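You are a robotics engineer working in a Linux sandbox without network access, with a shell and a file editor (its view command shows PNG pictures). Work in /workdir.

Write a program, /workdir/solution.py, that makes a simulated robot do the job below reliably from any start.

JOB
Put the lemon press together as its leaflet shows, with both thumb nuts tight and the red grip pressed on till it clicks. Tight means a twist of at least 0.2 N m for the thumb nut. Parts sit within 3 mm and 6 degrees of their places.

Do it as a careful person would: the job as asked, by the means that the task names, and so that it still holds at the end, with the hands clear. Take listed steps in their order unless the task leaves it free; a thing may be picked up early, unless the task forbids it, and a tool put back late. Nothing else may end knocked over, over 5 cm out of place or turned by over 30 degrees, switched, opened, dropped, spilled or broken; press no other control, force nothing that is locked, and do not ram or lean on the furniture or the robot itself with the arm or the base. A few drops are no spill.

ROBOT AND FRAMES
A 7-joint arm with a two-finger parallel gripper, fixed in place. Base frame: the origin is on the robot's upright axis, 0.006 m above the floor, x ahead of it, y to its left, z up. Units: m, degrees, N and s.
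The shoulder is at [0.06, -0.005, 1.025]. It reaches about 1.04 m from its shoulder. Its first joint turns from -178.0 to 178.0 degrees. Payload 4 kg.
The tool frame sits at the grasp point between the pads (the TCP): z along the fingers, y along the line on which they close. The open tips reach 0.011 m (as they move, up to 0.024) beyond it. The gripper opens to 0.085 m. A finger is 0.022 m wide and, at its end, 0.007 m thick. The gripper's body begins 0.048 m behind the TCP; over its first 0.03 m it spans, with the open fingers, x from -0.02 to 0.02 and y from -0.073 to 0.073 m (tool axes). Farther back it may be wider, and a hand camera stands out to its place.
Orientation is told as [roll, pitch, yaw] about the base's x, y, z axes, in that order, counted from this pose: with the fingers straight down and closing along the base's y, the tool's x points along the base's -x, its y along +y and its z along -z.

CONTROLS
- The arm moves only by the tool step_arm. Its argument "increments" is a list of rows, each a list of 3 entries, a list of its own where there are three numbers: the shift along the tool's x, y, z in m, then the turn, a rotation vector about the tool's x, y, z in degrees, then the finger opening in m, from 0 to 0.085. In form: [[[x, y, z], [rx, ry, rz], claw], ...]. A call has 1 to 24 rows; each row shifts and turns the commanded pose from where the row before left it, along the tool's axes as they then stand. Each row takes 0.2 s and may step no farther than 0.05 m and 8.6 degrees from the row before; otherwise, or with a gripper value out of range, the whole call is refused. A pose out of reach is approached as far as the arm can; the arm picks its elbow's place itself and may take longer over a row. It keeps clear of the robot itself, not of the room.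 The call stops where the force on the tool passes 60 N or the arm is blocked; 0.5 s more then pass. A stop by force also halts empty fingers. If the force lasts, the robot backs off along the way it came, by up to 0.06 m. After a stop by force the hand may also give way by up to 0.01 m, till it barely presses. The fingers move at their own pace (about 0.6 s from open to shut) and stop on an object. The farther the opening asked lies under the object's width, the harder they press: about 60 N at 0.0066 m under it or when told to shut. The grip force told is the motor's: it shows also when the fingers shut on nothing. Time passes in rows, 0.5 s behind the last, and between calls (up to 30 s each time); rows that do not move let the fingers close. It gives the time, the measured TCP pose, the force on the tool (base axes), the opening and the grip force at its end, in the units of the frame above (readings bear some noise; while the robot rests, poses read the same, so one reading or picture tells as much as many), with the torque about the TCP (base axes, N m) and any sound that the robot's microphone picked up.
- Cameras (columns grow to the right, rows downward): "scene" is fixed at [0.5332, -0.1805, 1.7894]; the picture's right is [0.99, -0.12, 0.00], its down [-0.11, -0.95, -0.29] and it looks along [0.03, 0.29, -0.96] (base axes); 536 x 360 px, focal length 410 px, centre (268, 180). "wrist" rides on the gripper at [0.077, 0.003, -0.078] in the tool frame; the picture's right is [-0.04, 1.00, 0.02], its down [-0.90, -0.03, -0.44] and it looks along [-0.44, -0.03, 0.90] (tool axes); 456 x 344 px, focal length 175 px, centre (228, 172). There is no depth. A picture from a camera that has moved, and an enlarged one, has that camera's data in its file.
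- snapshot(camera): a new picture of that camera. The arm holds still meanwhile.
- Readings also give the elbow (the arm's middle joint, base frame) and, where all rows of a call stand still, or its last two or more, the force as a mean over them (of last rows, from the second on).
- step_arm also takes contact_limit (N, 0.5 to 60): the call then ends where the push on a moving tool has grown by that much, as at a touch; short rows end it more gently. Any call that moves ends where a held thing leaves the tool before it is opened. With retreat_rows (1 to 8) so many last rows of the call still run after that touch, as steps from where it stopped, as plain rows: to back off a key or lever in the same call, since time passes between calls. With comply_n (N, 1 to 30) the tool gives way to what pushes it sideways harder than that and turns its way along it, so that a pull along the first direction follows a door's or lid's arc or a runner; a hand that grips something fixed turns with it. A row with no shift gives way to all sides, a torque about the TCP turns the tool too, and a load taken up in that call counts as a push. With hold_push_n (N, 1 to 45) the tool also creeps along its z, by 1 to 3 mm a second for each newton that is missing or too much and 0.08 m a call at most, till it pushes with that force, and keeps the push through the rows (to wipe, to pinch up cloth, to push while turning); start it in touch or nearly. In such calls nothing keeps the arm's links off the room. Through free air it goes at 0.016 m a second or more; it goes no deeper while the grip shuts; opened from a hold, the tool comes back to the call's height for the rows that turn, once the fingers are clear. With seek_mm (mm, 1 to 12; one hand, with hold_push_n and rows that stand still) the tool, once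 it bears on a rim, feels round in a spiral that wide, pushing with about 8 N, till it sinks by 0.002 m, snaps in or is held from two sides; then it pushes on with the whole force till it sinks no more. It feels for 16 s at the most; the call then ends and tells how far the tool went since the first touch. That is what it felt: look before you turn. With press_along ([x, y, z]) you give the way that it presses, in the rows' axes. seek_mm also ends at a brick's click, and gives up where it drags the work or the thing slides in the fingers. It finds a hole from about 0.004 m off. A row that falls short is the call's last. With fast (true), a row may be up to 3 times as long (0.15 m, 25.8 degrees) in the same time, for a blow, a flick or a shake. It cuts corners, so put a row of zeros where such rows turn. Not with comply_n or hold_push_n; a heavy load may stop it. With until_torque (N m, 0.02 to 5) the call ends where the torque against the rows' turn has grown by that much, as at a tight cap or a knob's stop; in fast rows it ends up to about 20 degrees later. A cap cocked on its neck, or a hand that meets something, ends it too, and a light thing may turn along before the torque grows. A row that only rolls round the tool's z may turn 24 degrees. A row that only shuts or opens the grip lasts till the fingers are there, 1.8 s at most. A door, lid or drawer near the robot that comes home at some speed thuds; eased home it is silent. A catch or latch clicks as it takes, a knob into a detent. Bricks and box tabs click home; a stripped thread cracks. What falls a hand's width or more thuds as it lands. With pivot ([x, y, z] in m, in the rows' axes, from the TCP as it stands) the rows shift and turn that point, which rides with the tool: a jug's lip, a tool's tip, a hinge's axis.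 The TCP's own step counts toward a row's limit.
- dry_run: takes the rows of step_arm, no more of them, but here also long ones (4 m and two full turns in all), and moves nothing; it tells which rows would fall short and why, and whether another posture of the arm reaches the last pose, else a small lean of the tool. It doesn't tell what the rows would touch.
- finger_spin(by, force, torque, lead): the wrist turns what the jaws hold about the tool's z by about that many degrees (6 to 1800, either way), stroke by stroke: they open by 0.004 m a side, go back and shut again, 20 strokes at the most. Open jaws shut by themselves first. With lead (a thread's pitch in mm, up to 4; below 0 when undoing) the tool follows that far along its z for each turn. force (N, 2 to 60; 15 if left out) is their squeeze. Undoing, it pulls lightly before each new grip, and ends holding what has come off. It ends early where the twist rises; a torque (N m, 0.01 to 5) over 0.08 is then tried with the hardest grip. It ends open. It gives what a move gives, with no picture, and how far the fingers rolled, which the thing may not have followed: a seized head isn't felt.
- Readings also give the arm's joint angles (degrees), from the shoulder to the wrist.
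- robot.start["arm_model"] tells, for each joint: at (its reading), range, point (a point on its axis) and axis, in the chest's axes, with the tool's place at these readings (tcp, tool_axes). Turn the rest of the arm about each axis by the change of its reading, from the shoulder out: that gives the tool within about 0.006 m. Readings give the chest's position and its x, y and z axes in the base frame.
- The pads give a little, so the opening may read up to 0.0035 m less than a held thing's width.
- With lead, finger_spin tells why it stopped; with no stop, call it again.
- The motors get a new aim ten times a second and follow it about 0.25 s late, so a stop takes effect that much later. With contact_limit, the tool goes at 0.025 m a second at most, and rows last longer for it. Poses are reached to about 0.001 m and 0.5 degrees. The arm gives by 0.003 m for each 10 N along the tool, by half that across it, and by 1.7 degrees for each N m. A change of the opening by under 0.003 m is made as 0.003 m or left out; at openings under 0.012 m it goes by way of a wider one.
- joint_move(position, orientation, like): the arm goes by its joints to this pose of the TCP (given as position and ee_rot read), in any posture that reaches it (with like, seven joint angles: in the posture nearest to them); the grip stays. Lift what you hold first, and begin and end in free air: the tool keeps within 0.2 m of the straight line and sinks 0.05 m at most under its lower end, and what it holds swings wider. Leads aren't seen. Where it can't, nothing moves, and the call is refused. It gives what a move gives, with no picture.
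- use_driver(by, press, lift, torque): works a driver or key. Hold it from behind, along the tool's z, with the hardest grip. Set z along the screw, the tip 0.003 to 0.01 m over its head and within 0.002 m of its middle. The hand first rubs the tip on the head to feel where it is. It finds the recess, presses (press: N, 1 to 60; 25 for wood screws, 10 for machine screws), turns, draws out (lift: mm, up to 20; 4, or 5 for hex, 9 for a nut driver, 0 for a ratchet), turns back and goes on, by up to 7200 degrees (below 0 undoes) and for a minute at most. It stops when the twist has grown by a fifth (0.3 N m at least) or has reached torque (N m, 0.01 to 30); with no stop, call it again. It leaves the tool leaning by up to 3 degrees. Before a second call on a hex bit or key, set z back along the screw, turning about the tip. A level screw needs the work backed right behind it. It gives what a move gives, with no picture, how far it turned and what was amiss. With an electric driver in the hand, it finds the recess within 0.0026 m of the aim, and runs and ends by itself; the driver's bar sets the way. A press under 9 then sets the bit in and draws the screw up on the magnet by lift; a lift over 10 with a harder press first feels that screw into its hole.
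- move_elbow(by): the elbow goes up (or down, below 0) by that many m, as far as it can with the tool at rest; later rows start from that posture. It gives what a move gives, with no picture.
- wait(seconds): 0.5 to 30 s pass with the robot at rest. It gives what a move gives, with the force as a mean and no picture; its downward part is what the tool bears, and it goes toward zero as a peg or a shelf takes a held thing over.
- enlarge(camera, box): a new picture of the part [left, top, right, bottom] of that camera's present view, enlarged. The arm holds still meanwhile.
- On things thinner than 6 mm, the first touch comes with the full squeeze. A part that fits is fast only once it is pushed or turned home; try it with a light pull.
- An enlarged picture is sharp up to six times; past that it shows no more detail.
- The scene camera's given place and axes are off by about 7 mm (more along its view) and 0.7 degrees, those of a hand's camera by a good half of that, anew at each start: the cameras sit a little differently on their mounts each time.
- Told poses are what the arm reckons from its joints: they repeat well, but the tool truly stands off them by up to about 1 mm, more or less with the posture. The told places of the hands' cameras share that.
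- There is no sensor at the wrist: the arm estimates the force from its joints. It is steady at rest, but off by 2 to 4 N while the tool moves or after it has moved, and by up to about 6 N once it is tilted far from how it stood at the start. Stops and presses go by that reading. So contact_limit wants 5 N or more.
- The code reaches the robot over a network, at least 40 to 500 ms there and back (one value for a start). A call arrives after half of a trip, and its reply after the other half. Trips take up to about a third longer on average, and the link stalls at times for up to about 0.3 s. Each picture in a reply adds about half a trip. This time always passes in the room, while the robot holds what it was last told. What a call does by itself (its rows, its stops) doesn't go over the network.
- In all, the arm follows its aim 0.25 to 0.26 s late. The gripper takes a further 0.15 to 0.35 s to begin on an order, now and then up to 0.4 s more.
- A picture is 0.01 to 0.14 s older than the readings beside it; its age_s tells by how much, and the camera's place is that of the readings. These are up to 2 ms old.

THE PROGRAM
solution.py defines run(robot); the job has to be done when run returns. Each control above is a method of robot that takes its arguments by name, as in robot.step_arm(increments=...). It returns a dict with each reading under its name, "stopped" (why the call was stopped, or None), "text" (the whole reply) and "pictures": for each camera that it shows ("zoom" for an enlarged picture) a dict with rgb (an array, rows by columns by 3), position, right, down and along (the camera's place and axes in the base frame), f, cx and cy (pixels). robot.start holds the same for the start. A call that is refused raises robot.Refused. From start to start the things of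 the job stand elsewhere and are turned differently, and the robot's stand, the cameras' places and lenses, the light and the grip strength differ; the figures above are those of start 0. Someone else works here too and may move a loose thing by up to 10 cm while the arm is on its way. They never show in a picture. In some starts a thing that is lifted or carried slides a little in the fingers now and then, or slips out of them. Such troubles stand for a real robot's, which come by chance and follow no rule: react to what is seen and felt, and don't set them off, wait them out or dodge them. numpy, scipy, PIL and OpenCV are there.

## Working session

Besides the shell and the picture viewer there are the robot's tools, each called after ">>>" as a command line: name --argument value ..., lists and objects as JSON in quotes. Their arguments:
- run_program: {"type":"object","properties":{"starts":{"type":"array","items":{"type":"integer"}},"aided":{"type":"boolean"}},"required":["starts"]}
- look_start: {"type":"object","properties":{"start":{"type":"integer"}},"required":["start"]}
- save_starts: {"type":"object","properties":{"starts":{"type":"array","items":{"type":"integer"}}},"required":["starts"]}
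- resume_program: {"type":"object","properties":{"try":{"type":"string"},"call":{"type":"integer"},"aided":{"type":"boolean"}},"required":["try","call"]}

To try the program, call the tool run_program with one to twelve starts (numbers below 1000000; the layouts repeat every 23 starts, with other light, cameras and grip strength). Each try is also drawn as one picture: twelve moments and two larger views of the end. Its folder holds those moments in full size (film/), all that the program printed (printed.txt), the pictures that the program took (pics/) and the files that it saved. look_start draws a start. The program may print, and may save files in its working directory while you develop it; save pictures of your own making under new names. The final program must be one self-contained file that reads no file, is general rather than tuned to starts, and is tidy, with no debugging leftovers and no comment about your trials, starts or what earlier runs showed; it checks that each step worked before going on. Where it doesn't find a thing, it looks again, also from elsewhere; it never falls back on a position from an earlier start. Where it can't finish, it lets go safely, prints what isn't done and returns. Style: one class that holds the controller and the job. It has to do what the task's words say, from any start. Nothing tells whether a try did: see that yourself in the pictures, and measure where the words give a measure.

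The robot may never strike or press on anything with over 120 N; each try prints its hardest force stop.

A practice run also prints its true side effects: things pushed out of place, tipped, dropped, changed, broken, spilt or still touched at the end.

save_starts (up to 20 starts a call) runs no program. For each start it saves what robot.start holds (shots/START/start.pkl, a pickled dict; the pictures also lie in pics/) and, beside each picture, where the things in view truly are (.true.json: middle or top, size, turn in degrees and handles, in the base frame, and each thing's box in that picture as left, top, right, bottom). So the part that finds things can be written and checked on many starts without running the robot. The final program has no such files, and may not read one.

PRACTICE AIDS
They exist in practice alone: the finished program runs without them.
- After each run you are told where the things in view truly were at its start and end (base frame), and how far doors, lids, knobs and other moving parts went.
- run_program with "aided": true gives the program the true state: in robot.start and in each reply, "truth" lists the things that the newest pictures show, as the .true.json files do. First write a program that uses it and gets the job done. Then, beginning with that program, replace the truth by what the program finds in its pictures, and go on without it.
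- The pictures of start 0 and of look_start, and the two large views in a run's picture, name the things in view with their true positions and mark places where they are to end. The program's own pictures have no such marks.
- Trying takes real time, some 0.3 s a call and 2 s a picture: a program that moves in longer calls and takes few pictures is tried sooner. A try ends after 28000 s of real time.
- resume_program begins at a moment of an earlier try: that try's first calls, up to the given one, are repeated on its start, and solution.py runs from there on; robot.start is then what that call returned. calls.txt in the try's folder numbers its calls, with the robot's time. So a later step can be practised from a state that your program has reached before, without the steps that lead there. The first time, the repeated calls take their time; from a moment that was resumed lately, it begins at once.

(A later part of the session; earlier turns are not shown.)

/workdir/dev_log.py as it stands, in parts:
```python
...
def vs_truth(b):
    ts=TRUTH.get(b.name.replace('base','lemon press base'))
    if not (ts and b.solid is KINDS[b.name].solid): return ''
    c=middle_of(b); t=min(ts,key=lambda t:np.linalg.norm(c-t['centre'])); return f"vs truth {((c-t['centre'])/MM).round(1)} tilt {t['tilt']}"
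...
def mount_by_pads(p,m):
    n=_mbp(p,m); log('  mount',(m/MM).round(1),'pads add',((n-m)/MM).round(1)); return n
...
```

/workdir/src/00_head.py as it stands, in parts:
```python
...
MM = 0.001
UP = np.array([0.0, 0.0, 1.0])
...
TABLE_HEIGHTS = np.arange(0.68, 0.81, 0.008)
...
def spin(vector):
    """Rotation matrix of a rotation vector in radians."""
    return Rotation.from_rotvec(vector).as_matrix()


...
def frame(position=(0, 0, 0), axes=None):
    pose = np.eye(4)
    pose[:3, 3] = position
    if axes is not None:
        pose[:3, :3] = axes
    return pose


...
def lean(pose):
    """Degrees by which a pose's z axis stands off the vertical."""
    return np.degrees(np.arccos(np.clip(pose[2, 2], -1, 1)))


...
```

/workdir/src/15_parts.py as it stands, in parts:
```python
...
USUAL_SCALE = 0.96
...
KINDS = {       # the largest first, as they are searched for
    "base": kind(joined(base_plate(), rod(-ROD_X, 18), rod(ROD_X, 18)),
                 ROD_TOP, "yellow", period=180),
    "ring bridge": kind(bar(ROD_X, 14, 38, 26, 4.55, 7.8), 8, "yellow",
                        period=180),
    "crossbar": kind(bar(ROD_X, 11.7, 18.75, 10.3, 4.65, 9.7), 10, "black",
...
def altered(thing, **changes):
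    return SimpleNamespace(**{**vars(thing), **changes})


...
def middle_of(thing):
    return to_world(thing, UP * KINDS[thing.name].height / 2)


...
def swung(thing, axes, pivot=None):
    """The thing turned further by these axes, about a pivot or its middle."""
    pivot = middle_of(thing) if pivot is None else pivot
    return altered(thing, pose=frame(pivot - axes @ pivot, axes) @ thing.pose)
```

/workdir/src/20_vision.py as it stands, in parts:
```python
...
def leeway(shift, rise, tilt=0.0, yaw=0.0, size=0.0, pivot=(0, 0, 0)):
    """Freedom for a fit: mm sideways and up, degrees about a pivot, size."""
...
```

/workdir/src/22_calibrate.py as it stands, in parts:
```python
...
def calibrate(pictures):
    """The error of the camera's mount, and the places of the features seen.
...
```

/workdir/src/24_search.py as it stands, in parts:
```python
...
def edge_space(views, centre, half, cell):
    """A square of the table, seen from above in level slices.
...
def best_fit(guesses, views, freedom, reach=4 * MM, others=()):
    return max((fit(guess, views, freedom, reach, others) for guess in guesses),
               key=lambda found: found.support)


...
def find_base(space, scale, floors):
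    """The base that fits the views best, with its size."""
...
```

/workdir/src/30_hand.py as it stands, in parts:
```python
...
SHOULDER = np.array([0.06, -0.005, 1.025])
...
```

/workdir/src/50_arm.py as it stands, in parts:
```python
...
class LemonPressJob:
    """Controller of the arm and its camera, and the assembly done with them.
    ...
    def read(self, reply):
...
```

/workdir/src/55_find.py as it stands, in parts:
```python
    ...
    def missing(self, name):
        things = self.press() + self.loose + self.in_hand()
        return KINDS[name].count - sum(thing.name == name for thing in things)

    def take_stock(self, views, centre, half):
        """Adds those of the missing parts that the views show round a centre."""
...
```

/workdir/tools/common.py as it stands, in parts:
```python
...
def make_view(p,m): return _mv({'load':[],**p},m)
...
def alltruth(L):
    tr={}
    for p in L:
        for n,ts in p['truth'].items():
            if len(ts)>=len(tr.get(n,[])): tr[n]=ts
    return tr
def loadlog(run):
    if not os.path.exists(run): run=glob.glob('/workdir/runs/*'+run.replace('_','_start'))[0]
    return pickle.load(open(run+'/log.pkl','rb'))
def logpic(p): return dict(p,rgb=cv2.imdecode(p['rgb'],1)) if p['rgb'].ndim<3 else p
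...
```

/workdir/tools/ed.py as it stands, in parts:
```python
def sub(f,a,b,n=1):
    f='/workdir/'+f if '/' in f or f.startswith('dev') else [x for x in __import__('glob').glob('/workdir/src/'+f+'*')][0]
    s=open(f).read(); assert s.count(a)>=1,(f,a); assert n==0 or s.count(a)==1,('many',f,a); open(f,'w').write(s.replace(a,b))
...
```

```bash
cd /workdir && cat src/20_vision.py src/22_calibrate.py; cat tools/t_mem.py
```

```text
# ---------------------------------------------------------------- pictures

def project(view, points):
    """Pixel places and depths of points of the base frame."""
    local = (points - view.eye) @ view.axes.T
    depth = np.maximum(local[..., 2:], 1e-3)
    return view.f * local[..., :2] / depth + view.centre, depth[..., 0]


def ray_of(view, pixels):
    flat = (pixels - view.centre) / view.f
    return unit(np.c_[flat, np.ones(len(flat))] @ view.axes)


def in_picture(view, pixels, border=2):
    size = np.array(view.rgb.shape[1::-1])
    return ((pixels > border) & (pixels < size - 1 - border)).all(-1)


def sample(image, pixels):
    """Values of an image at a two-dimensional array of pixel places."""
    return cv2.remap(image, pixels.astype(np.float32), None, cv2.INTER_LINEAR)


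def camera_pose(picture):
    return frame(picture["position"],
                 np.c_[picture["right"], picture["down"], picture["along"]])


def carried(view, tool):
    """A view's camera as it would stand with the tool at this pose."""
    change = tool @ inv(view.tool)
    return altered(view, eye=apply(change, view.eye), tool=tool,
                   axes=view.axes @ change[:3, :3].T)


def make_view(picture, mount):
    """A picture with its camera's data, corrected by the error of the mount.

    Its contrast holds the products xx, xy and yy of the colour gradient, in
    units of the picture's own grain.
    """
    axes = camera_pose(picture)[:3, :3].T
    rgb = np.ascontiguousarray(picture["rgb"], np.uint8)
    tone = cv2.GaussianBlur(rgb.astype(np.float32), (0, 0), 0.8)
    light = 32 * (cv2.GaussianBlur(tone, (0, 0), 6) + 30)
    dx, dy = (cv2.Scharr(tone, -1, *way) / light for way in ((1, 0), (0, 1)))
    contrast = np.dstack([(a * b).sum(2)
                          for a, b in ((dx, dx), (dx, dy), (dy, dy))])
    grain = np.percentile((contrast[..., 0] + contrast[..., 2])[::3, ::3], 35)
    return SimpleNamespace(
        rgb=rgb, white=np.percentile(tone[::4, ::4].max(2), 90) + 1,
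        contrast=contrast / np.float32(max(grain, 1e-5)),
        eye=picture["position"] + mount[3:] @ axes,
        axes=spin(mount[:3]) @ axes, f=picture["f"],
        centre=np.array([picture["cx"], picture["cy"]]) - 0.5,
        tool=picture["tool"], opening=picture["opening"], load=picture["load"])


def in_sight(view, points, others=()):
    """Which points are in the picture, and not behind the hand or others."""
    seen = in_picture(view, project(view, points)[0])
    to_tool = inv(view.tool)
    start, eye = apply(to_tool, points)[:, None], apply(to_tool, view.eye)
    boxes = np.vstack([finger_boxes(view.opening), BODY_BOXES[:2]])
    near, far = ((boxes[:, side] + grow - start) / (eye - start + 1e-12)
                 for side, grow in ((0, -0.6 * MM), (1, 0.6 * MM)))
    enter, leave = np.minimum(near, far).max(2), np.maximum(near, far).min(2)
    seen &= ~((enter < leave) & (leave > 0)).any(1)
    lifted = points + unit(view.eye - points) * 1.5 * MM
    for other in [*others, *view.load]:
        if seen.any():
            seen[seen] = ~other.solid.hides(to_local(other, lifted[seen]),
                                            to_local(other, view.eye))
    return seen


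def edge_matches(thing, view, reach, others):
    """The model's visible edge points and the picture's edges near each."""
    points, along, weight = edges_seen(thing.solid, to_local(thing, view.eye))
    points, along = to_world(thing, points), along @ thing.pose[:3, :3].T
    seen = in_sight(view, points, others)
    if seen.sum() < 8:
        return None
    points, along, weight = points[seen], along[seen], weight[seen]
    pixels, depth = project(view, points)
    size = depth / view.f
    ahead = (project(view, points + along * 0.1 * MM)[0] - pixels) / (0.1 * MM)
    weight = weight * np.clip(np.linalg.norm(ahead, axis=1) * size, 0.05, 1)
    ahead = unit(ahead)
    normal = ahead[:, ::-1] * [1, -1]
    span = int(np.clip(reach / np.median(size), 4, 60))
    steps = np.arange(-span - 1, span + 2)
    places = pixels[:, None] + steps[:, None] * normal[:, None]
    xx, xy, yy = np.mean([sample(view.contrast, places + d * ahead[:, None])
                          for d in (-1.5, 0, 1.5)], axis=0).transpose(2, 0, 1)
    nx, ny = normal.T[:, :, None]
    across = np.maximum(nx * nx * xx + 2 * nx * ny * xy + ny * ny * yy, 0)
    quality = across / (across + 8) * (across / (xx + yy + 1e-6)) ** 6
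    slope = np.sqrt(across)
    left, middle, right = slope[:, :-2], slope[:, 1:-1], slope[:, 2:]
    strongest = cv2.dilate(middle, np.ones((1, 7), np.uint8)) + 1e-6
    quality = (quality[:, 1:-1] * (middle >= left) * (middle > right)
               * np.minimum(1, 2.5 * middle / strongest) ** 2)
    offset = steps[1:-1] + np.clip(
        0.5 * (left - right) / (left - 2 * middle + right - 1e-9), -0.5, 0.5)
    best = np.argsort(-quality, axis=1)[:, :8]
    plane = np.c_[normal, -(normal * (pixels - view.centre)).sum(1) / view.f]
    gradient = plane @ view.axes
    arm = points - thing.pose[:3, 3]
    return SimpleNamespace(
        offset=np.take_along_axis(offset, best, 1) * size[:, None],
        quality=np.take_along_axis(quality, best, 1), size=size, weight=weight,
        pixels=pixels, normal=normal,
        jacobian=np.c_[gradient, np.cross(arm, gradient),
                       (arm * gradient).sum(1)])


def fit(thing, views, freedom, reach=4 * MM, others=()):
    """The thing moved so that its edges lie on those of the pictures.

    Each row of freedom is one likely error of the given pose: a shift, a turn
    about the thing's origin and a change of size. The result's support is the
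    share of its visible edges that the pictures show, weakest that share in
    the worst direction, and evidence their amount.
    """
    thing = altered(thing, support=0.0, weakest=0.0, evidence=0.0)
    outline = skin_of(thing)[::7]
    views = [v for v in views if in_picture(v, project(v, outline)[0]).any()]
    gone = np.zeros(len(freedom))
    for blur in (reach / 2, reach / 4, reach / 10, 0):
        found = [edge_matches(thing, view, 2.5 * blur + 0.8 * MM, others)
                 for view in views]
        found = [match for match in found if match]
        if not found:
            return thing
        offset, quality, size, weight, jacobian = (
            np.concatenate([getattr(match, name) for match in found])
            for name in ("offset", "quality", "size", "weight", "jacobian"))
        jacobian = jacobian @ freedom.T
        sharp = np.hypot(0.6 * size, thing.rough)
        step = np.zeros(len(freedom))
        for shrink in np.linspace(1, 0.5, 7):
            sigma = np.hypot(sharp, blur * shrink)
            miss = (offset - (jacobian @ step)[:, None]) / sigma[:, None]
            vote = quality * np.exp(-0.5 * miss ** 2)
            total = vote.sum(1) + 1e-9
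            aim = (vote * offset).sum(1) / total
            trust = 0.1 * weight * total / (total + 0.25) / sigma ** 2
            stiffness = (jacobian.T * trust) @ jacobian + np.eye(len(step))
            step = np.linalg.solve(stiffness, jacobian.T @ (trust * aim) - gone)
        gone += step
        change = step @ freedom
        thing.pose = frame(thing.pose[:3, 3] + change[:3],
                           spin(change[3:6]) @ thing.pose[:3, :3])
        thing.scale *= 1 + change[6]
    thing.evidence = weight @ vote.max(1)
    thing.support = thing.evidence / weight.sum()
    ways = np.concatenate([match.jacobian[:, :3] for match in found])
    shown, expected = ((ways.T * weight * share) @ ways + least * np.eye(3)
                       for share, least in ((vote.max(1), 0.1), (1, 0.2)))
    thing.weakest = eigvalsh(shown, expected)[0]
    return thing


def leeway(shift, rise, tilt=0.0, yaw=0.0, size=0.0, pivot=(0, 0, 0)):
    """Freedom for a fit: mm sideways and up, degrees about a pivot, size."""
    spread = np.r_[np.array([shift, shift, rise]) * MM,
                   np.radians([tilt, tilt, yaw]), size]
    freedom = np.diag(spread)[spread > 0]
    freedom[:, :3] += np.cross(pivot, freedom[:, 3:6])
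    return freedom


def feature_tracks(views):
    """Features seen in three views or more: view, pixel and track of each."""
    sift = cv2.SIFT_create(900, contrastThreshold=0.015,
                           enable_precise_upscale=True)
    pixels, rays, looks = [], [], []
    for view in views:
        grey = cv2.cvtColor(view.rgb, cv2.COLOR_RGB2GRAY)
        grey = cv2.convertScaleAbs(grey, alpha=220 / np.percentile(grey + 1.0, 99))
        keys, look = sift.detectAndCompute(grey, None)
        pixels.append(np.array([key.pt for key in keys]).reshape(-1, 2))
        looks.append(unit(np.sqrt(look)) if keys else np.zeros((0, 128)))
        rays.append(ray_of(view, pixels[-1]))
    first = np.cumsum([0] + [len(p) for p in pixels])
    links = [np.zeros((0, 2), int)]
    for i, j in itertools.combinations(range(len(views)), 2):
        baseline = views[j].eye - views[i].eye
        if np.linalg.norm(baseline) < 0.01 or min(len(rays[i]), len(rays[j])) < 5:
            continue
        likeness = looks[i] @ looks[j].T
        a, b = np.arange(len(likeness)), likeness.argmax(1)
        best = likeness[a, b]
        likeness[a, b] = 0
        normal = np.cross(rays[i], rays[j][b])
        depth = ((np.cross(baseline, rays[j][b]) * normal).sum(1)
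                 / ((normal ** 2).sum(1) + 1e-12))
        height = views[i].eye[2] + depth * rays[i][:, 2]
        good = ((1 - best < 0.55 * (1 - likeness.max(1))) & (depth > 0.14)
                & (abs(unit(normal) @ baseline) < 0.015)
                & (height > WORK_HEIGHTS[0]) & (height < WORK_HEIGHTS[1]))
        links.append(np.c_[a + first[i], b + first[j]][good])
    links = np.vstack(links)
    graph = coo_matrix((np.ones(len(links)), links.T), (first[-1],) * 2)
    track = connected_components(graph, directed=False)[1]
    keep = np.bincount(track)[track] >= 3
    source = np.repeat(np.arange(len(views)), np.diff(first))
    return source[keep], np.vstack(pixels)[keep], track[keep]


def calibrate(pictures):
    """The error of the camera's mount, and the places of the features seen.

    A bundle adjustment, in which each stop of the arm may be a little off too.
    """
    views = [make_view(picture, np.zeros(6)) for picture in pictures]
    source, pixels, track = feature_tracks(views)
    eyes, axes, focal, centre = (
        np.array([getattr(view, name) for view in views])[source]
        for name in ("eye", "axes", "f", "centre"))
    stop = np.unique(eyes.round(3), axis=0, return_inverse=True)[1].ravel() + 1
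    track = np.unique(track, return_inverse=True)[1]
    seen = np.c_[(pixels - centre) / focal[:, None], np.ones(len(track))]
    prior = np.vstack([np.repeat([7, 4], 3)]
                      + [np.repeat([0.7, 0.3], 3)] * stop.max()) * MM
    error = np.zeros_like(prior)
    trust = np.ones(len(track))
    rows = np.arange(len(track))
    by_track = coo_matrix((trust, (track, rows))).tocsr()

    def summed(terms):
        total = by_track @ (terms.reshape(len(track), -1) * trust[:, None])
        return total.reshape(-1, *terms.shape[1:])

    for limit in (30, 15, 8, 5, 3, 2, 1.5, 1.5, 1.5, 1.5):
        total = error[0] + error[stop]
        eye = eyes + np.einsum("ni,nij->nj", total[:, 3:], axes)
        look = spin(total[:, :3]) @ axes
        flat = (np.eye(3)[:2] - seen[:, :2, None] * UP) * focal[:, None, None]
        depth = np.ones(len(track))
        for _ in range(2):
            slope = flat / depth[:, None, None]
            by_point = slope @ look
            square = by_point.transpose(0, 2, 1) @ by_point
            doubt = np.linalg.inv(summed(square) + 1e-9 * np.eye(3))
            points = (doubt @ summed(square @ eye[..., None]))[..., 0]
            local = np.einsum("nij,nj->ni", look, points[track] - eye)
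            depth = np.maximum(local[:, 2], 0.1)
        miss = slope @ local[..., None]
        worst = np.zeros(len(points))
        np.maximum.at(worst, track, np.linalg.norm(miss, axis=(1, 2)))
        by_error = np.zeros((len(track), len(error), 6, 2))
        by_error[rows, stop] = by_error[:, 0] = np.concatenate(
            [np.cross(local[:, None], slope), -slope], 2).transpose(0, 2, 1)
        by_error = by_error.reshape(len(track), -1, 2)
        mixed = summed(by_error @ by_point)
        weighted, over = by_error * trust[:, None, None], ([0, 2], [0, 2])
        stiffness = (np.tensordot(weighted, by_error, over)
                     - np.tensordot(mixed @ doubt, mixed, over))
        hold = (0.2 * limit / prior.ravel()) ** 2
        if limit < 30:
            error -= np.linalg.solve(
                stiffness + np.diag(hold), hold * error.ravel()
                + (weighted @ miss).sum((0, 2))).reshape(-1, 6)
        trust = ((worst[track] < limit) + 1e-6) / np.sqrt(
            1 + (miss ** 2).sum((1, 2)) / (0.25 * limit) ** 2)
    firm = (worst < 1.5) & (np.trace(doubt, axis1=1, axis2=2) < (6 * MM) ** 2)
    return error[0], points[firm]


def mount_by_pads(pictures, mount):
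    """The mount's error, refined at close range by the open fingers' pads."""
    lines = np.array(
        [[(x, y, -26.3), (x, y, 7.85)]
         for x, y in ((-11, 42.5), (11, 42.5), (11, 43.95), (11, 49.05))]
        + [[(11, 43.5, z), (11, 49, z)] for z in (-26.3, 7.85)]
        + [[(-x, 42.5, z), (x, 42.5, z)] for x, z in ((11, -26.3), (6, 11))])
    pads = SimpleNamespace(solid=wires([*lines, *lines * [1, -1, 1]]), scale=1,
                           rough=0.15 * MM)
    # In the tool's own frame, with the hand's bulk out of the way.
    views = [altered(carried(make_view(picture, mount), frame()), tool=frame(-UP))
             for picture in pictures]
    eye, axes = views[0].eye, views[0].axes
    pads = best_fit([altered(pads, pose=frame(2 * MM * np.array(shift)))
                     for shift in itertools.product((-1, 0, 1), repeat=3)],
                    views, leeway(0, 2, 0.5, pivot=eye + 0.4 * axes[2]))
    if pads.support < SEEN:
        return mount
    return mount + np.r_[axes @ rotvec(pads.pose[:3, :3]),
                         axes @ (apply(inv(pads.pose), eye) - eye)]


def leaflet_among(features, table):
    """The slanted sheet that most features above the table lie on, as a thing."""
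    high = features[features[:, 2] > table + 0.03]
    if len(high) < 20:
        return None
    a, b, c = high[np.random.default_rng(0).integers(len(high), size=(3, 400))]
    normals = unit(np.cross(b - a, c - a))
    near = abs(high @ normals.T - (a * normals).sum(1)) < 4 * MM
    steep = np.linalg.norm(normals * LEVEL, axis=1) > 0.5
    points = high[near[:, (near.sum(0) * steep).argmax()]]
    points = points[cKDTree(points).query(points, 4)[0][:, 3] < 0.07]
    if len(points) < 15:
        return None
    normal = np.linalg.svd(points - points.mean(0), False)[2][2]
    across = unit(np.cross(UP, normal))
    pose = frame(points.mean(0), np.c_[across, np.cross(normal, across), normal])
    x, y, _ = apply(inv(pose), points).T / MM
    left, right, top = x.min() - 30, x.max() + 30, y.max() + 80
    foot = (table - pose[2, 3]) / pose[2, 1] / MM
    sheet = np.array([[left, foot], [right, foot], [right, top], [left, top]])
    return SimpleNamespace(solid=plate([sheet / 3], 0, 1), pose=pose, scale=3)


exec(open('/workdir/tools/common.py').read())
import resource,time
L=loadlog(sys.argv[1]); 
pics=[dict(logpic(p),load=[]) for p in L[:70] if p['tag']=='sweep']
pads=[dict(logpic(p),load=[]) for p in L[:70] if p['tag']=='pad_pictures']
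first=[dict(logpic(p),load=[]) for p in L[:70] if p['tag']=='spot_base']
print(len(pics),len(pads),len(first),[p['rgb'].shape for p in pics[:3]])
del L
mem('loaded')
views=[make_view(p,np.zeros(6)) for p in first]
space = edge_space(views, SHOULDER + [0.45, 0, 0], 0.7, 4 * MM)
g=list(itertools.islice(proposals(space, "base", USUAL_SCALE, TABLE_HEIGHTS[::2], [0]),8)); del space,views
mem('spot')
tiles=[p for i,p in enumerate(pics) if i%3]
mount,features=calibrate(pics); mem('cal')
mount=mount_by_pads(pads,mount); mem('pads')
views=[make_view(t,mount) for t in tiles]; mem('views')
space = edge_space(views, SHOULDER + [0.45, 0, 0], 0.7, 4 * MM); mem('space')
base = find_base(space, USUAL_SCALE, TABLE_HEIGHTS); mem('base')
j=LemonPressJob.__new__(LemonPressJob); j.base=base; j.table=base.pose[2,3]; j.loose=[]; j.seated=[]; j.held=None; j.misses=[]; j.tool=frame()
sp=j.take_stock(views,base.pose[:3,3],0.64); mem('stock')
print([(t.name,round(t.merit,2)) for t in j.loose])
spots_amid(sp,[base]+j.loose,j.table); mem('spots')
```

```bash
cd /workdir && cat tools/ed.py && python3 - <<'E'
exec(open('tools/ed.py').read())
sub('22','''    pads = best_fit([altered(pads, pose=frame(2 * MM * np.array(shift)))
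                     for shift in itertools.product((-1, 0, 1), repeat=3)],
                    views, leeway(0, 2, 0.5, pivot=eye + 0.4 * axes[2]))
''','''    pivot = eye + 0.4 * axes[2]     # at the table's distance the mount is right
    pads = best_fit([swung(altered(pads, pose=frame(2 * MM * z * UP)),
                           spin(np.radians([x, y, 0]) / 3), pivot)
                     for x, y, z in itertools.product((-1, 0, 1), repeat=3)],
                    views, leeway(0, 2, 0.5, pivot=pivot))
''')
E
cat > tools/t_survey.py <<'E'
exec(open('/workdir/tools/common.py').read())
import time
for run in sys.argv[1:]:
    L=loadlog(run); tr=alltruth(L[:47])
    pics=[dict(logpic(p),load=[]) for p in L[:47] if p['tag']=='sweep']
    pads=[dict(logpic(p),load=[]) for p in L[:47] if p['tag']=='pad_pictures']
    del L
    tiles=[p for i,p in enumerate(pics) if i%3]
    m0,features=calibrate(pics)
    mount=mount_by_pads(pads,m0); print('==',run,(m0/MM).round(1),((mount-m0)/MM).round(1))
    views=[make_view(t,mount) for t in tiles]
    space = edge_space(views, SHOULDER + [0.45, 0, 0], 0.7, 4 * MM)
    base = find_base(space, USUAL_SCALE, TABLE_HEIGHTS)
    j=LemonPressJob.__new__(LemonPressJob); j.base=base; j.table=base.pose[2,3]; j.loose=[]; j.seated=[]; j.held=None; j.misses=[]; j.tool=frame()
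    sp=j.take_stock(views,base.pose[:3,3],0.64)
    out=[]
    for t in [base]+j.loose:
        c=middle_of(t); q=min(tr.get(t.name.replace('base','lemon press base'),[dict(centre=[0,0,0],tilt=-1)]),key=lambda q:np.linalg.norm(c-q['centre']))
        out.append(f"{t.name.split()[-1]} {getattr(t,'merit',t.support):.2f} e{np.linalg.norm(c-q['centre'])/MM:.1f}"+(f" lean {lean(t.pose):.0f}/{q['tilt']}" if lean(t.pose)>1 or q['tilt'] else ''))
    print('  ',' | '.join(out),'MISSING',[n for n in KINDS if j.missing(n)],flush=True)
E
(python3 tools/t_survey.py 024_29 024_32 024_33 024_34 > /tmp/a.txt 2>&1 & python3 tools/t_survey.py 024_46 024_47 024_49 024_50 > /tmp/b.txt 2>&1; wait); cat /tmp/a.txt /tmp/b.txt
```

```text
def sub(f,a,b,n=1):
    f='/workdir/'+f if '/' in f or f.startswith('dev') else [x for x in __import__('glob').glob('/workdir/src/'+f+'*')][0]
    s=open(f).read(); assert s.count(a)>=1,(f,a); assert n==0 or s.count(a)==1,('many',f,a); open(f,'w').write(s.replace(a,b))
def cut(f,a,b,new):
    f=[x for x in __import__('glob').glob('/workdir/src/'+f+'*')][0]
    s=open(f).read(); i=s.index(a); j=s.index(b,i+1) if b else len(s); open(f,'w').write(s[:i]+new+s[j:])
== 024_29 [-0.9  1.7 -0.9  2.2  0.9  0.6] [-1.3  0.5  0.3  0.2  0.4  0.2]
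   base 0.52 e0.9 | bridge 0.61 e0.5 | crossbar 0.50 e0.4 | strainer 0.67 e1.6 | plunger 0.31 e1.0 | beaker 0.51 e1.4 | grip 0.63 e1.4 lean 55/0 | cone 0.52 e0.3 | bush 0.45 e0.8 | nut 0.51 e0.8 | nut 0.48 e1.0 | sleeve 0.48 e0.6 | sleeve 0.45 e0.5 | sleeve 0.47 e0.2 | sleeve 0.35 e0.4 MISSING []
== 024_32 [ 0.5 -8.4  6.1  5.5 -0.2  1. ] [ 0.   1.1  0.5  0.4 -0.2  0.5]
   base 0.51 e0.9 | bridge 0.57 e0.2 | crossbar 0.46 e0.5 | strainer 0.62 e1.0 | plunger 0.38 e2.1 | beaker 0.50 e2.0 | grip 0.76 e7.7 | cone 0.52 e0.8 | bush 0.41 e0.4 | nut 0.40 e1.0 | nut 0.40 e0.7 | sleeve 0.40 e0.9 | sleeve 0.39 e0.8 | sleeve 0.36 e0.9 | sleeve 0.32 e0.7 MISSING []
== 024_33 [1.1 7.3 8.7 4.  0.6 2.1] [-1.2 -0.7 -0.2 -0.3  0.7 -0.5]
   base 0.52 e1.6 | bridge 0.59 e0.6 | crossbar 0.48 e1.8 | strainer 0.60 e1.6 | plunger 0.45 e1.7 | beaker 0.53 e1.6 | grip 0.67 e2.1 | cone 0.60 e1.6 | bush 0.44 e1.8 | nut 0.50 e1.5 | nut 0.41 e1.7 | sleeve 0.48 e0.6 | sleeve 0.46 e0.9 | sleeve 0.34 e0.7 | sleeve 0.32 e1.8 MISSING []
== 024_34 [ 2.3  2.2  7.2  2.1  2.2 -3.8] [-0.7 -0.  -0.  -0.   0.   0.5]
   base 0.54 e0.8 | bridge 0.62 e1.1 | crossbar 0.51 e0.9 | strainer 0.62 e1.7 | plunger 0.48 e1.3 | beaker 0.57 e1.6 | grip 0.70 e1.7 lean 40/0 | cone 0.40 e9.3 | bush 0.46 e1.5 | nut 0.49 e1.3 | nut 0.48 e0.4 | sleeve 0.54 e0.8 | sleeve 0.53 e0.4 | sleeve 0.42 e0.4 | sleeve 0.36 e0.1 MISSING []
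== 024_46 [ 0.6 -2.8 -0.2 -0.3  0.8 -6.3] [ 0.6  1.4  0.6  0.6  0.1 -0.9]
   base 0.55 e1.0 | bridge 0.55 e1.0 | crossbar 0.47 e2.6 | strainer 0.59 e0.6 | plunger 0.37 e1.0 | beaker 0.48 e1.2 | grip 0.59 e1.4 | cone 0.67 e1.7 | bush 0.44 e1.1 | nut 0.44 e1.8 | nut 0.40 e1.4 | sleeve 0.36 e0.9 | sleeve 0.27 e1.1 | sleeve 0.36 e0.7 | sleeve 0.30 e0.1 MISSING []
== 024_47 [-3.5  0.4 -5.2  1.7  1.9 -5.2] [-2.3  0.9  0.2  0.3  0.2  1.8]
   base 0.51 e1.3 | bridge 0.55 e1.1 | crossbar 0.45 e2.2 lean 5/4 | strainer 0.57 e1.0 | plunger 0.35 e0.9 | beaker 0.46 e1.3 | grip 0.68 e1.6 | cone 0.64 e1.1 | bush 0.39 e1.0 | nut 0.43 e0.9 | nut 0.23 e2.8 lean 0/25 | sleeve 0.48 e1.0 | sleeve 0.40 e0.4 | sleeve 0.34 e0.7 | sleeve 0.24 e0.2 MISSING []
== 024_49 [-1.5 -5.3 -0.9  3.1  1.6  0.6] [-1.4 -0.   0.   0.   0.1  1. ]
   base 0.51 e1.3 | bridge 0.59 e0.9 | crossbar 0.43 e1.6 | strainer 0.63 e2.1 | plunger 0.33 e1.8 | beaker 0.55 e0.9 | grip 0.67 e1.4 | cone 0.58 e1.3 | bush 0.50 e12.4 | nut 0.46 e1.5 | nut 0.45 e1.8 | sleeve 0.55 e2.0 | sleeve 0.47 e2.0 | sleeve 0.42 e0.7 | sleeve 0.36 e0.6 MISSING []
== 024_50 [-6.   6.3  0.1 -1.1  2.7  3.8] [ 2.5 -1.1 -0.6 -0.5 -1.  -0.1]
   base 0.55 e0.2 | bridge 0.66 e0.9 | crossbar 0.50 e0.9 | strainer 0.58 e0.6 | plunger 0.42 e1.0 | beaker 0.55 e2.0 | grip 0.71 e1.4 | cone 0.51 e4.2 lean 0/18 | bush 0.47 e1.6 | nut 0.48 e0.7 | nut 0.48 e0.5 | sleeve 0.41 e0.9 | sleeve 0.41 e0.5 | sleeve 0.36 e0.9 | sleeve 0.25 e1.2 MISSING []
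```

```bash
cd /workdir && grep -n "=====\|!!!!!" runs/024_start50/log.txt | cut -c1-150; awk '/===== thumb/{c++} c>=1' runs/024_start50/log.txt | head -90 | cut -c1-200
```

```text
37:===== short sleeve cpu 29
81:===== short sleeve cpu 32
126:===== steel beaker cpu 34
166:===== ring bridge cpu 36
210:===== pip strainer cpu 38
249:===== reamer cone cpu 40
310:===== domed plunger cpu 43
349:===== long sleeve cpu 45
391:===== long sleeve cpu 47
431:===== crossbar cpu 49
471:===== guide bush cpu 51
514:===== thumb nut cpu 53
618:!!!!! thumb nut RuntimeError('it does not go into its seat')
702:!!!!! thumb nut RuntimeError('it does not go into its seat')
794:!!!!! thumb nut RuntimeError('it does not go into its seat')
886:!!!!! thumb nut RuntimeError('it does not go into its seat')
982:!!!!! thumb nut RuntimeError('it does not go into its seat')
1080:!!!!! thumb nut RuntimeError('it does not go into its seat')
1167:!!!!! thumb nut RuntimeError('it does not go into its seat')
1537:===== thumb nut cpu 72
1902:===== palm grip cpu 79
===== thumb nut cpu 53
  plan thumb nut cost 0.934 pitch 0 open 0.044 aside False lean 0.0 r 0.685
#492 t681 travel<inspect n16 [292.7 648.1 855.4] e[-0.2  0.  -0.5] 0.2 F[ 1 -1  1] o44.0 g0 [ 70  64   1  35  -1  82 -14] 
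#494 t683 travel<inspect n5 [359.6 603.8 855.9] e[0.2 0.2 0. ] 0.1 F[ 1  0 -1] o44.0 g0 [64 61  1 42  0 78 -7] 
  inspect.measure thumb nut p213 d=[ 2.8  1.9 -0.6] r=[-0.  -0.   2.7] lean 0 sup 0.76 weak 0.75 ev 87 vs truth [ 0.  -0.2 -0.8] tilt 0
  plan thumb nut cost 1.086 pitch 0 open 0.044 aside False lean 0.0 r 0.688
#496 t685 travel<take n5 [328.9 627.4 796.2] e[-0.1 -0.4 -0.1] 0.1 F[ 1 -1  0] o44.0 g0 [67 65  0 42  0 72 -8] 
  sight_loose.fit thumb nut p214 d=[0.1 0.3 0.3] r=[0. 0. 0.] lean 0 sup 0.78 weak 0.71 ev 43 vs truth [ 0.1  0.1 -0.5] tilt 0
#498 t686 settle<take n1 [328.9 627.5 796.4] e[-0.1 -0.6 -0.1] 0.1 F[ 1 -1  0] o44.0 g0 
#499 t689 descend<take n6 [328.9 627.8 776.4] e[-0.1 -0.3  0.7] 0.1 F[0 0 0] o44.0 g0 
  sight_loose.fit thumb nut p215 d=[0.  0.  0.3] r=[-0. -0. -0.] lean 0 sup 0.77 weak 0.69 ev 41 vs truth [ 0.1  0.1 -0.2] tilt 0
#501 t691 set_claw<take n1 [328.9 627.9 776.4] e[-0.1 -0.2  0.7] 0.1 F[1 0 0] o28.9 g49 
#502 t692 lift<take n2 [329.3 628.7 788.5] e[0.3 0.6 0.8] 0.1 F[ 0 -1 -2] o28.9 g49 
#503 t693 lift<take n3 [328.9 627.7 816.3] e[-0.1 -0.4  0.6] 0.1 F[-1  0 -1] o28.9 g49 
  sight_held.fit thumb nut p216 d=[ 0.4 -0.3  0. ] r=[ 0.  -0.1  0. ] lean 0 sup 0.79 weak 0.71 ev 39 vs truth [-0.   0.5  0.6] tilt 0
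  sight_held.best_fit thumb nut p216 d=[ 0.4 -0.3  0. ] r=[ 0.1 -0.2  0.1] lean 0 sup 0.80 weak 0.70 ev 39 vs truth [-0.   0.5  0.7] tilt 0
#505 t698 travel<sight_seat n20 [492.8 147.3 960.1] e[0.5 0.3 0.6] 0.3 F[-1  1  1] o28.9 g49 [22 24  5 92 -2 64 34] 
#508 t701 travel<sight_seat n5 [423.7 204.9 959.2] e[ 0.6  0.4 -0.3] 0.2 F[ 2 -1  0] o28.9 g49 [ 31  20   3 100  -1  61  22] 
  sight_seat.fit base p220 d=[-0.2 -0.  -0.1] r=[0. 0. 0.] lean 0 sup 0.66 weak 0.60 ev 262 vs truth [-0.  -0.5 -0.3] tilt 0
  sight_seat.fit rod p220 d=[0.  0.  0.1] r=[0. 0. 0.] lean 0 sup 0.70 weak 0.63 ev 76 
  sight_held.fit thumb nut p221 d=[ 0. -0. -0.] r=[ 0.  -0.1 -0. ] lean 0 sup 0.77 weak 0.70 ev 38 vs truth [-0.1  0.1  0.8] tilt 0
  sight_held.best_fit thumb nut p221 d=[ 0.  -0.  -0.1] r=[ 0.  -0.2 -0. ] lean 0 sup 0.77 weak 0.70 ev 38 vs truth [-0.1  0.2  0.8] tilt 0
#512 t704 travel<put n4 [457.1 175.2 959.3] e[-0.4 -0.4  0. ] 0.1 F[ 1 -1  0] o28.9 g49 [26 22  4 96 -2 62 28] 
  put.fit base p222 d=[-0.4  0.1 -0.2] r=[ 0.   0.  -0.1] lean 0 sup 0.78 weak 0.59 ev 124 vs truth [-0.4 -0.4 -0.6] tilt 0
  insert drop 0.0
#514 t705 descend<insert n1 [457.4 175.5 955.5] e[0.1 0.1 0.2] 0.1 F[ 1 -2  0] o28.9 g49 
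  sight_held.fit thumb nut p223 d=[0.6 0.  0.1] r=[ 0. -0. -0.] lean 1 sup 0.74 weak 0.63 ev 37 vs truth [0.1 0.3 1.1] tilt 0
  sight_held.best_fit thumb nut p223 d=[0.6 0.  0.2] r=[ 0.  -0.1 -0.1] lean 1 sup 0.75 weak 0.65 ev 37 vs truth [0.1 0.3 1. ] tilt 0
#516 t706 settle<insert n1 [457.4 175.4 955.5] e[-0.  -0.2  0.3] 0.2 F[ 1 -2  0] o28.9 g49 
#517 t709 descend<insert n13 [457.8 175.9 946. ] e[0.3 0.3 9.2] 0.1 F[ 0 -1  1] o28.9 g49 {'stopped': "stopped in row 11: the force on the tool changed by as much as was asked; the commanded pose now 
#518 t711 descend<insert n6 [457.8 175.8 946. ] e[0.3 0.2 8.9] 0.1 F[ 0 -1  1] o28.9 g49 {'stopped': "stopped in row 4: the force on the tool changed by as much as was asked; the commanded pose now li
#519 t712 insert<put n2 [457.7 175.7 951.3] e[0.2 0.1 0.3] 0.2 F[-1 -1 -1] o28.9 g49 
  sight_held.fit thumb nut p224 d=[0.7 0.  0.2] r=[-0. -0. -0.] lean 1 sup 0.73 weak 0.63 ev 36 vs truth [0.5 0.7 1. ] tilt 0
  sight_held.best_fit thumb nut p224 d=[0.7 0.  0.2] r=[-0.  -0.1 -0. ] lean 1 sup 0.74 weak 0.63 ev 37 vs truth [0.5 0.7 0.9] tilt 0
#521 t713 settle<insert n1 [457.6 175.7 950.9] e[ 0.3  0.2 -0.1] 0.2 F[-1 -1  0] o28.9 g49 
#522 t714 settle<insert n1 [457.6 175.7 951. ] e[ 0.3  0.3 -0. ] 0.2 F[-1 -1  0] o28.9 g49 
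#523 t715 settle<insert n1 [457.4 174.9 950.6] e[ 0.1 -0.5 -0.4] 0.2 F[-1 -1  0] o28.9 g49 
#524 t717 descend<insert n10 [457.8 175.7 945.9] e[0.4 0.3 8.5] 0.4 F[ 0 -2  2] o28.9 g48 {'stopped': "stopped in row 8: the force on the tool changed by as much as was asked; the commanded pose now l
#525 t719 descend<insert n6 [457.8 175.7 945.9] e[0.4 0.3 8.9] 0.4 F[ 0 -2  1] o28.9 g49 {'stopped': "stopped in row 4: the force on the tool changed by as much as was asked; the commanded pose now li
#526 t720 insert<put n2 [457.7 175.6 951.2] e[0.3 0.2 0.3] 0.3 F[ 1 -1 -1] o28.9 g49 
  sight_held.fit thumb nut p225 d=[ 0.4 -0.   0.2] r=[0. 0. 0.] lean 1 sup 0.72 weak 0.62 ev 35 vs truth [0.3 0.3 1. ] tilt 0
  sight_held.best_fit thumb nut p225 d=[ 0.3 -0.   0.3] r=[0.  0.1 0.1] lean 1 sup 0.72 weak 0.62 ev 36 vs truth [0.2 0.2 0.8] tilt 0
#528 t721 settle<insert n1 [457.5 174.7 950.8] e[ 0.2 -0.  -0.1] 0.3 F[ 1 -1  0] o28.9 g49 
#529 t723 descend<insert n10 [457.5 174.8 945.9] e[0.2 0.1 8.9] 0.3 F[ 1 -1  1] o28.9 g49 {'stopped': "stopped in row 7: the force on the tool changed by as much as was asked; the commanded pose now l
#530 t725 descend<insert n7 [457.5 174.8 945.9] e[0.1 0.1 9. ] 0.3 F[ 1 -1  1] o28.9 g49 {'stopped': "stopped in row 5: the force on the tool changed by as much as was asked; the commanded pose now li
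#531 t726 insert<put n2 [457.2 173.8 951.1] e[-0.2 -0.9  0.2] 0.3 F[ 1 -1 -1] o28.9 g49 
  sight_held.fit thumb nut p226 d=[ 0.2 -0.3  0.1] r=[-0.   0.  -0.1] lean 1 sup 0.74 weak 0.63 ev 37 vs truth [0.5 0.7 1.1] tilt 0
  sight_held.best_fit thumb nut p226 d=[ 0.1 -0.3  0.3] r=[-0.   0.  -0.1] lean 1 sup 0.75 weak 0.64 ev 37 vs truth [0.5 0.6 1. ] tilt 0
#533 t728 settle<insert n1 [458.1 175.9 951.1] e[ 0.3 -0.1 -0. ] 0.3 F[2 0 0] o28.9 g50 
#534 t729 descend<insert n10 [458.  175.9 948.4] e[ 0.2 -0.1 11.4] 0.3 F[ 2 -2  0] o28.9 g49 {'stopped': "stopped in row 6: the force on the tool changed by as much as was asked; the commanded pose no
#535 t731 descend<insert n8 [458.1 175.9 948.4] e[ 0.2 -0.1 11.4] 0.3 F[ 2 -1  1] o28.9 g50 {'stopped': "stopped in row 4: the force on the tool changed by as much as was asked; the commanded pose now
#536 t732 insert<put n2 [457.8 175.7 953.6] e[-0.  -0.3  0.2] 0.3 F[ 2 -1  0] o28.9 g49 
  sight_held.fit thumb nut p227 d=[ 0.4 -0.1  0.1] r=[-0.  0. -0.] lean 1 sup 0.73 weak 0.62 ev 36 vs truth [0.4 0.6 0.4] tilt 0
  sight_held.best_fit thumb nut p227 d=[ 0.3 -0.1  0.2] r=[-0.1 -0.  -0. ] lean 1 sup 0.73 weak 0.63 ev 37 vs truth [0.4 0.5 0.3] tilt 0
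#538 t733 settle<insert n1 [456.5 175.1 953.2] e[ 0.4 -0.1 -0.4] 0.4 F[ 2  0 -1] o28.9 g49 
#539 t736 descend<insert n11 [457.  175.2 945.8] e[ 0.8 -0.   8.3] 0.3 F[ 2 -2  0] o28.9 g49 {'stopped': "stopped in row 9: the force on the tool changed by as much as was asked; the commanded pose no
#540 t738 descend<insert n6 [457.  175.2 945.8] e[ 0.8 -0.   8.7] 0.3 F[ 2 -2  0] o28.9 g49 {'stopped': "stopped in row 4: the force on the tool changed by as much as was asked; the commanded pose now
#541 t739 insert<put n2 [456.1 175.6 950.8] e[-0.1  0.4  0. ] 0.3 F[2 0 0] o28.9 g49 
  sight_held.fit thumb nut p228 d=[ 0.1 -0.3  0. ] r=[-0. -0.  0.] lean 1 sup 0.73 weak 0.64 ev 36 vs truth [0.3 0.3 0.7] tilt 0
  sight_held.best_fit thumb nut p228 d=[ 0.1 -0.3  0. ] r=[-0.1 -0.  -0. ] lean 1 sup 0.72 weak 0.63 ev 36 vs truth [0.3 0.3 0.7] tilt 0
#543 t740 settle<insert n1 [458.2 174.9 950.9] e[-0.2  0.1 -0.1] 0.4 F[ 1  0 -1] o28.9 g50 
#544 t742 descend<insert n10 [458.  174.7 948.4] e[-0.5 -0.1 11. ] 0.4 F[1 0 0] o28.9 g49 {'stopped': "stopped in row 6: the force on the tool changed by as much as was asked; the commanded pose now l
#545 t743 descend<insert n8 [458.  174.8 948.4] e[-0.5 -0.  11.1] 0.4 F[2 0 0] o28.9 g49 {'stopped': "stopped in row 4: the force on the tool changed by as much as was asked; the commanded pose now li
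#546 t744 insert<put n2 [458.3 174.7 953.6] e[-0.2 -0.1  0.2] 0.4 F[ 2  0 -2] o28.9 g49 
  sight_held.fit thumb nut p229 d=[ 0.5 -0.2  0.1] r=[-0.  0. -0.] lean 1 sup 0.73 weak 0.62 ev 36 vs truth [-0.2  0.6  0.2] tilt 0
  sight_held.best_fit thumb nut p229 d=[ 0.4 -0.2  0.2] r=[-0.  -0.  -0.1] lean 1 sup 0.73 weak 0.62 ev 36 vs truth [-0.3  0.5  0.1] tilt 0
#548 t746 settle<insert n1 [456.7 176.3 953.1] e[-0.2 -0.5 -0.2] 0.4 F[ 2 -1 -1] o28.9 g49 
#549 t747 settle<insert n1 [457.2 177.5 953.3] e[0.3 0.6 0. ] 0.4 F[ 2 -1  0] o28.9 g50 
#550 t748 settle<insert n1 [456.3 176.6 952.9] e[-0.6 -0.2 -0.4] 0.3 F[1 0 0] o28.9 g50 
#551 t749 settle<insert n1 [456.6 176.4 952.9] e[-0.3 -0.4 -0.4] 0.2 F[1 0 0] o28.9 g49 
#552 t751 descend<insert n11 [456.7 176.2 948.8] e[-0.1 -0.5 11.5] 0.1 F[ 1 -1  2] o28.9 g49 {'stopped': "stopped in row 7: the force on the tool changed by as much as was asked; the commanded pose no
#553 t752 descend<insert n8 [456.9 176.2 948.8] e[ 0.1 -0.5 11.7] 0.1 F[ 1 -1  2] o28.9 g49 {'stopped': "stopped in row 4: the force on the tool changed by as much as was asked; the commanded pose now
#554 t753 insert<put n2 [456.9 176.7 953.3] e[ 0.1  0.  -0.5] 0.1 F[2 0 1] o28.9 g49 
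  sight_held.fit thumb nut p230 d=[ 0.4 -0.4  0.1] r=[-0.  0.  0.] lean 2 sup 0.75 weak 0.64 ev 37 vs truth [0.4 0.7 1.1] tilt 0
  sight_held.best_fit thumb nut p230 d=[ 0.3 -0.4  0.2] r=[-0.1  0.  -0.1] lean 2 sup 0.74 weak 0.63 ev 37 vs truth [0.3 0.6 1. ] tilt 0
#556 t755 settle<insert n1 [456.9 174.2 953.1] e[ 0.4  0.2 -0.1] 0.2 F[2 0 0] o28.9 g49 
#557 t756 settle<insert n1 [456.8 174.4 953.3] e[0.3 0.4 0.2] 0.3 F[1 0 1] o28.9 g49 
#558 t756 settle<insert n1 [456.6 173.2 953.1] e[ 0.1 -0.8 -0. ] 0.3 F[2 0 1] o28.9 g49 
#559 t758 settle<insert n1 [456.  174.6 953. ] e[-0.5  0.6 -0.2] 0.3 F[2 0 0] o28.9 g50 
#560 t760 descend<insert n11 [456.8 174.7 946. ] e[0.6 0.3 8.8] 0.1 F[ 3 -1  2] o28.9 g50 {'stopped': "stopped in row 8: the force on the tool changed by as much as was asked; the commanded pose now l
#561 t761 descend<insert n6 [456.8 174.7 946. ] e[0.5 0.4 8.9] 0.3 F[ 3 -1  2] o28.9 g49 {'stopped': "stopped in row 4: the force on the tool changed by as much as was asked; the commanded pose now li
#562 t762 insert<put n2 [456.4 173.5 951.2] e[ 0.1 -0.8  0.2] 0.2 F[ 2 -2 -1] o28.9 g50 
  sight_held.fit thumb nut p231 d=[ 0.6 -0.3  0.2] r=[-0.  -0.  -0.1] lean 2 sup 0.73 weak 0.61 ev 36 vs truth [0.1 0.7 0.9] tilt 0
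  sight_held.best_fit thumb nut p231 d=[ 0.5 -0.3  0.4] r=[-0.  -0.1 -0. ] lean 2 sup 0.74 weak 0.63 ev 36 vs truth [-0.   0.6  0.7] tilt 0
#564 t764 settle<insert n1 [459.  175.9 951.1] e[0.2 0.1 0.3] 0.1 F[ 0 -1  0] o28.9 g49 
#565 t766 descend<insert n10 [459.1 175.8 949.9] e[ 0.3  0.  13.3] 0.1 F[0 0 1] o28.9 g49 {'stopped': "stopped in row 5: the force on the tool changed by as much as was asked; the commanded pose now l
#566 t767 insert<put n2 [458.6 175.9 954.8] e[-0.2  0.1 -0.1] 0.1 F[0 0 1] o28.9 g49 
  sight_held.fit thumb nut p232 d=[ 0.5 -0.1  0.2] r=[-0.  0.  0.] lean 2 sup 0.72 weak 0.60 ev 35 vs truth [0.5 1.1 0.7] tilt 0
  sight_held.best_fit thumb nut p232 d=[ 0.3 -0.1  0.5] r=[-0.  -0.1  0.1] lean 2 sup 0.74 weak 0.62 ev 36 vs truth [0.4 1.  0.5] tilt 0
#568 t768 settle<insert n1 [455.1 176.  954.3] e[-0.3  0.2 -0.1] 0.2 F[ 1 -1  0] o28.9 g50 
```

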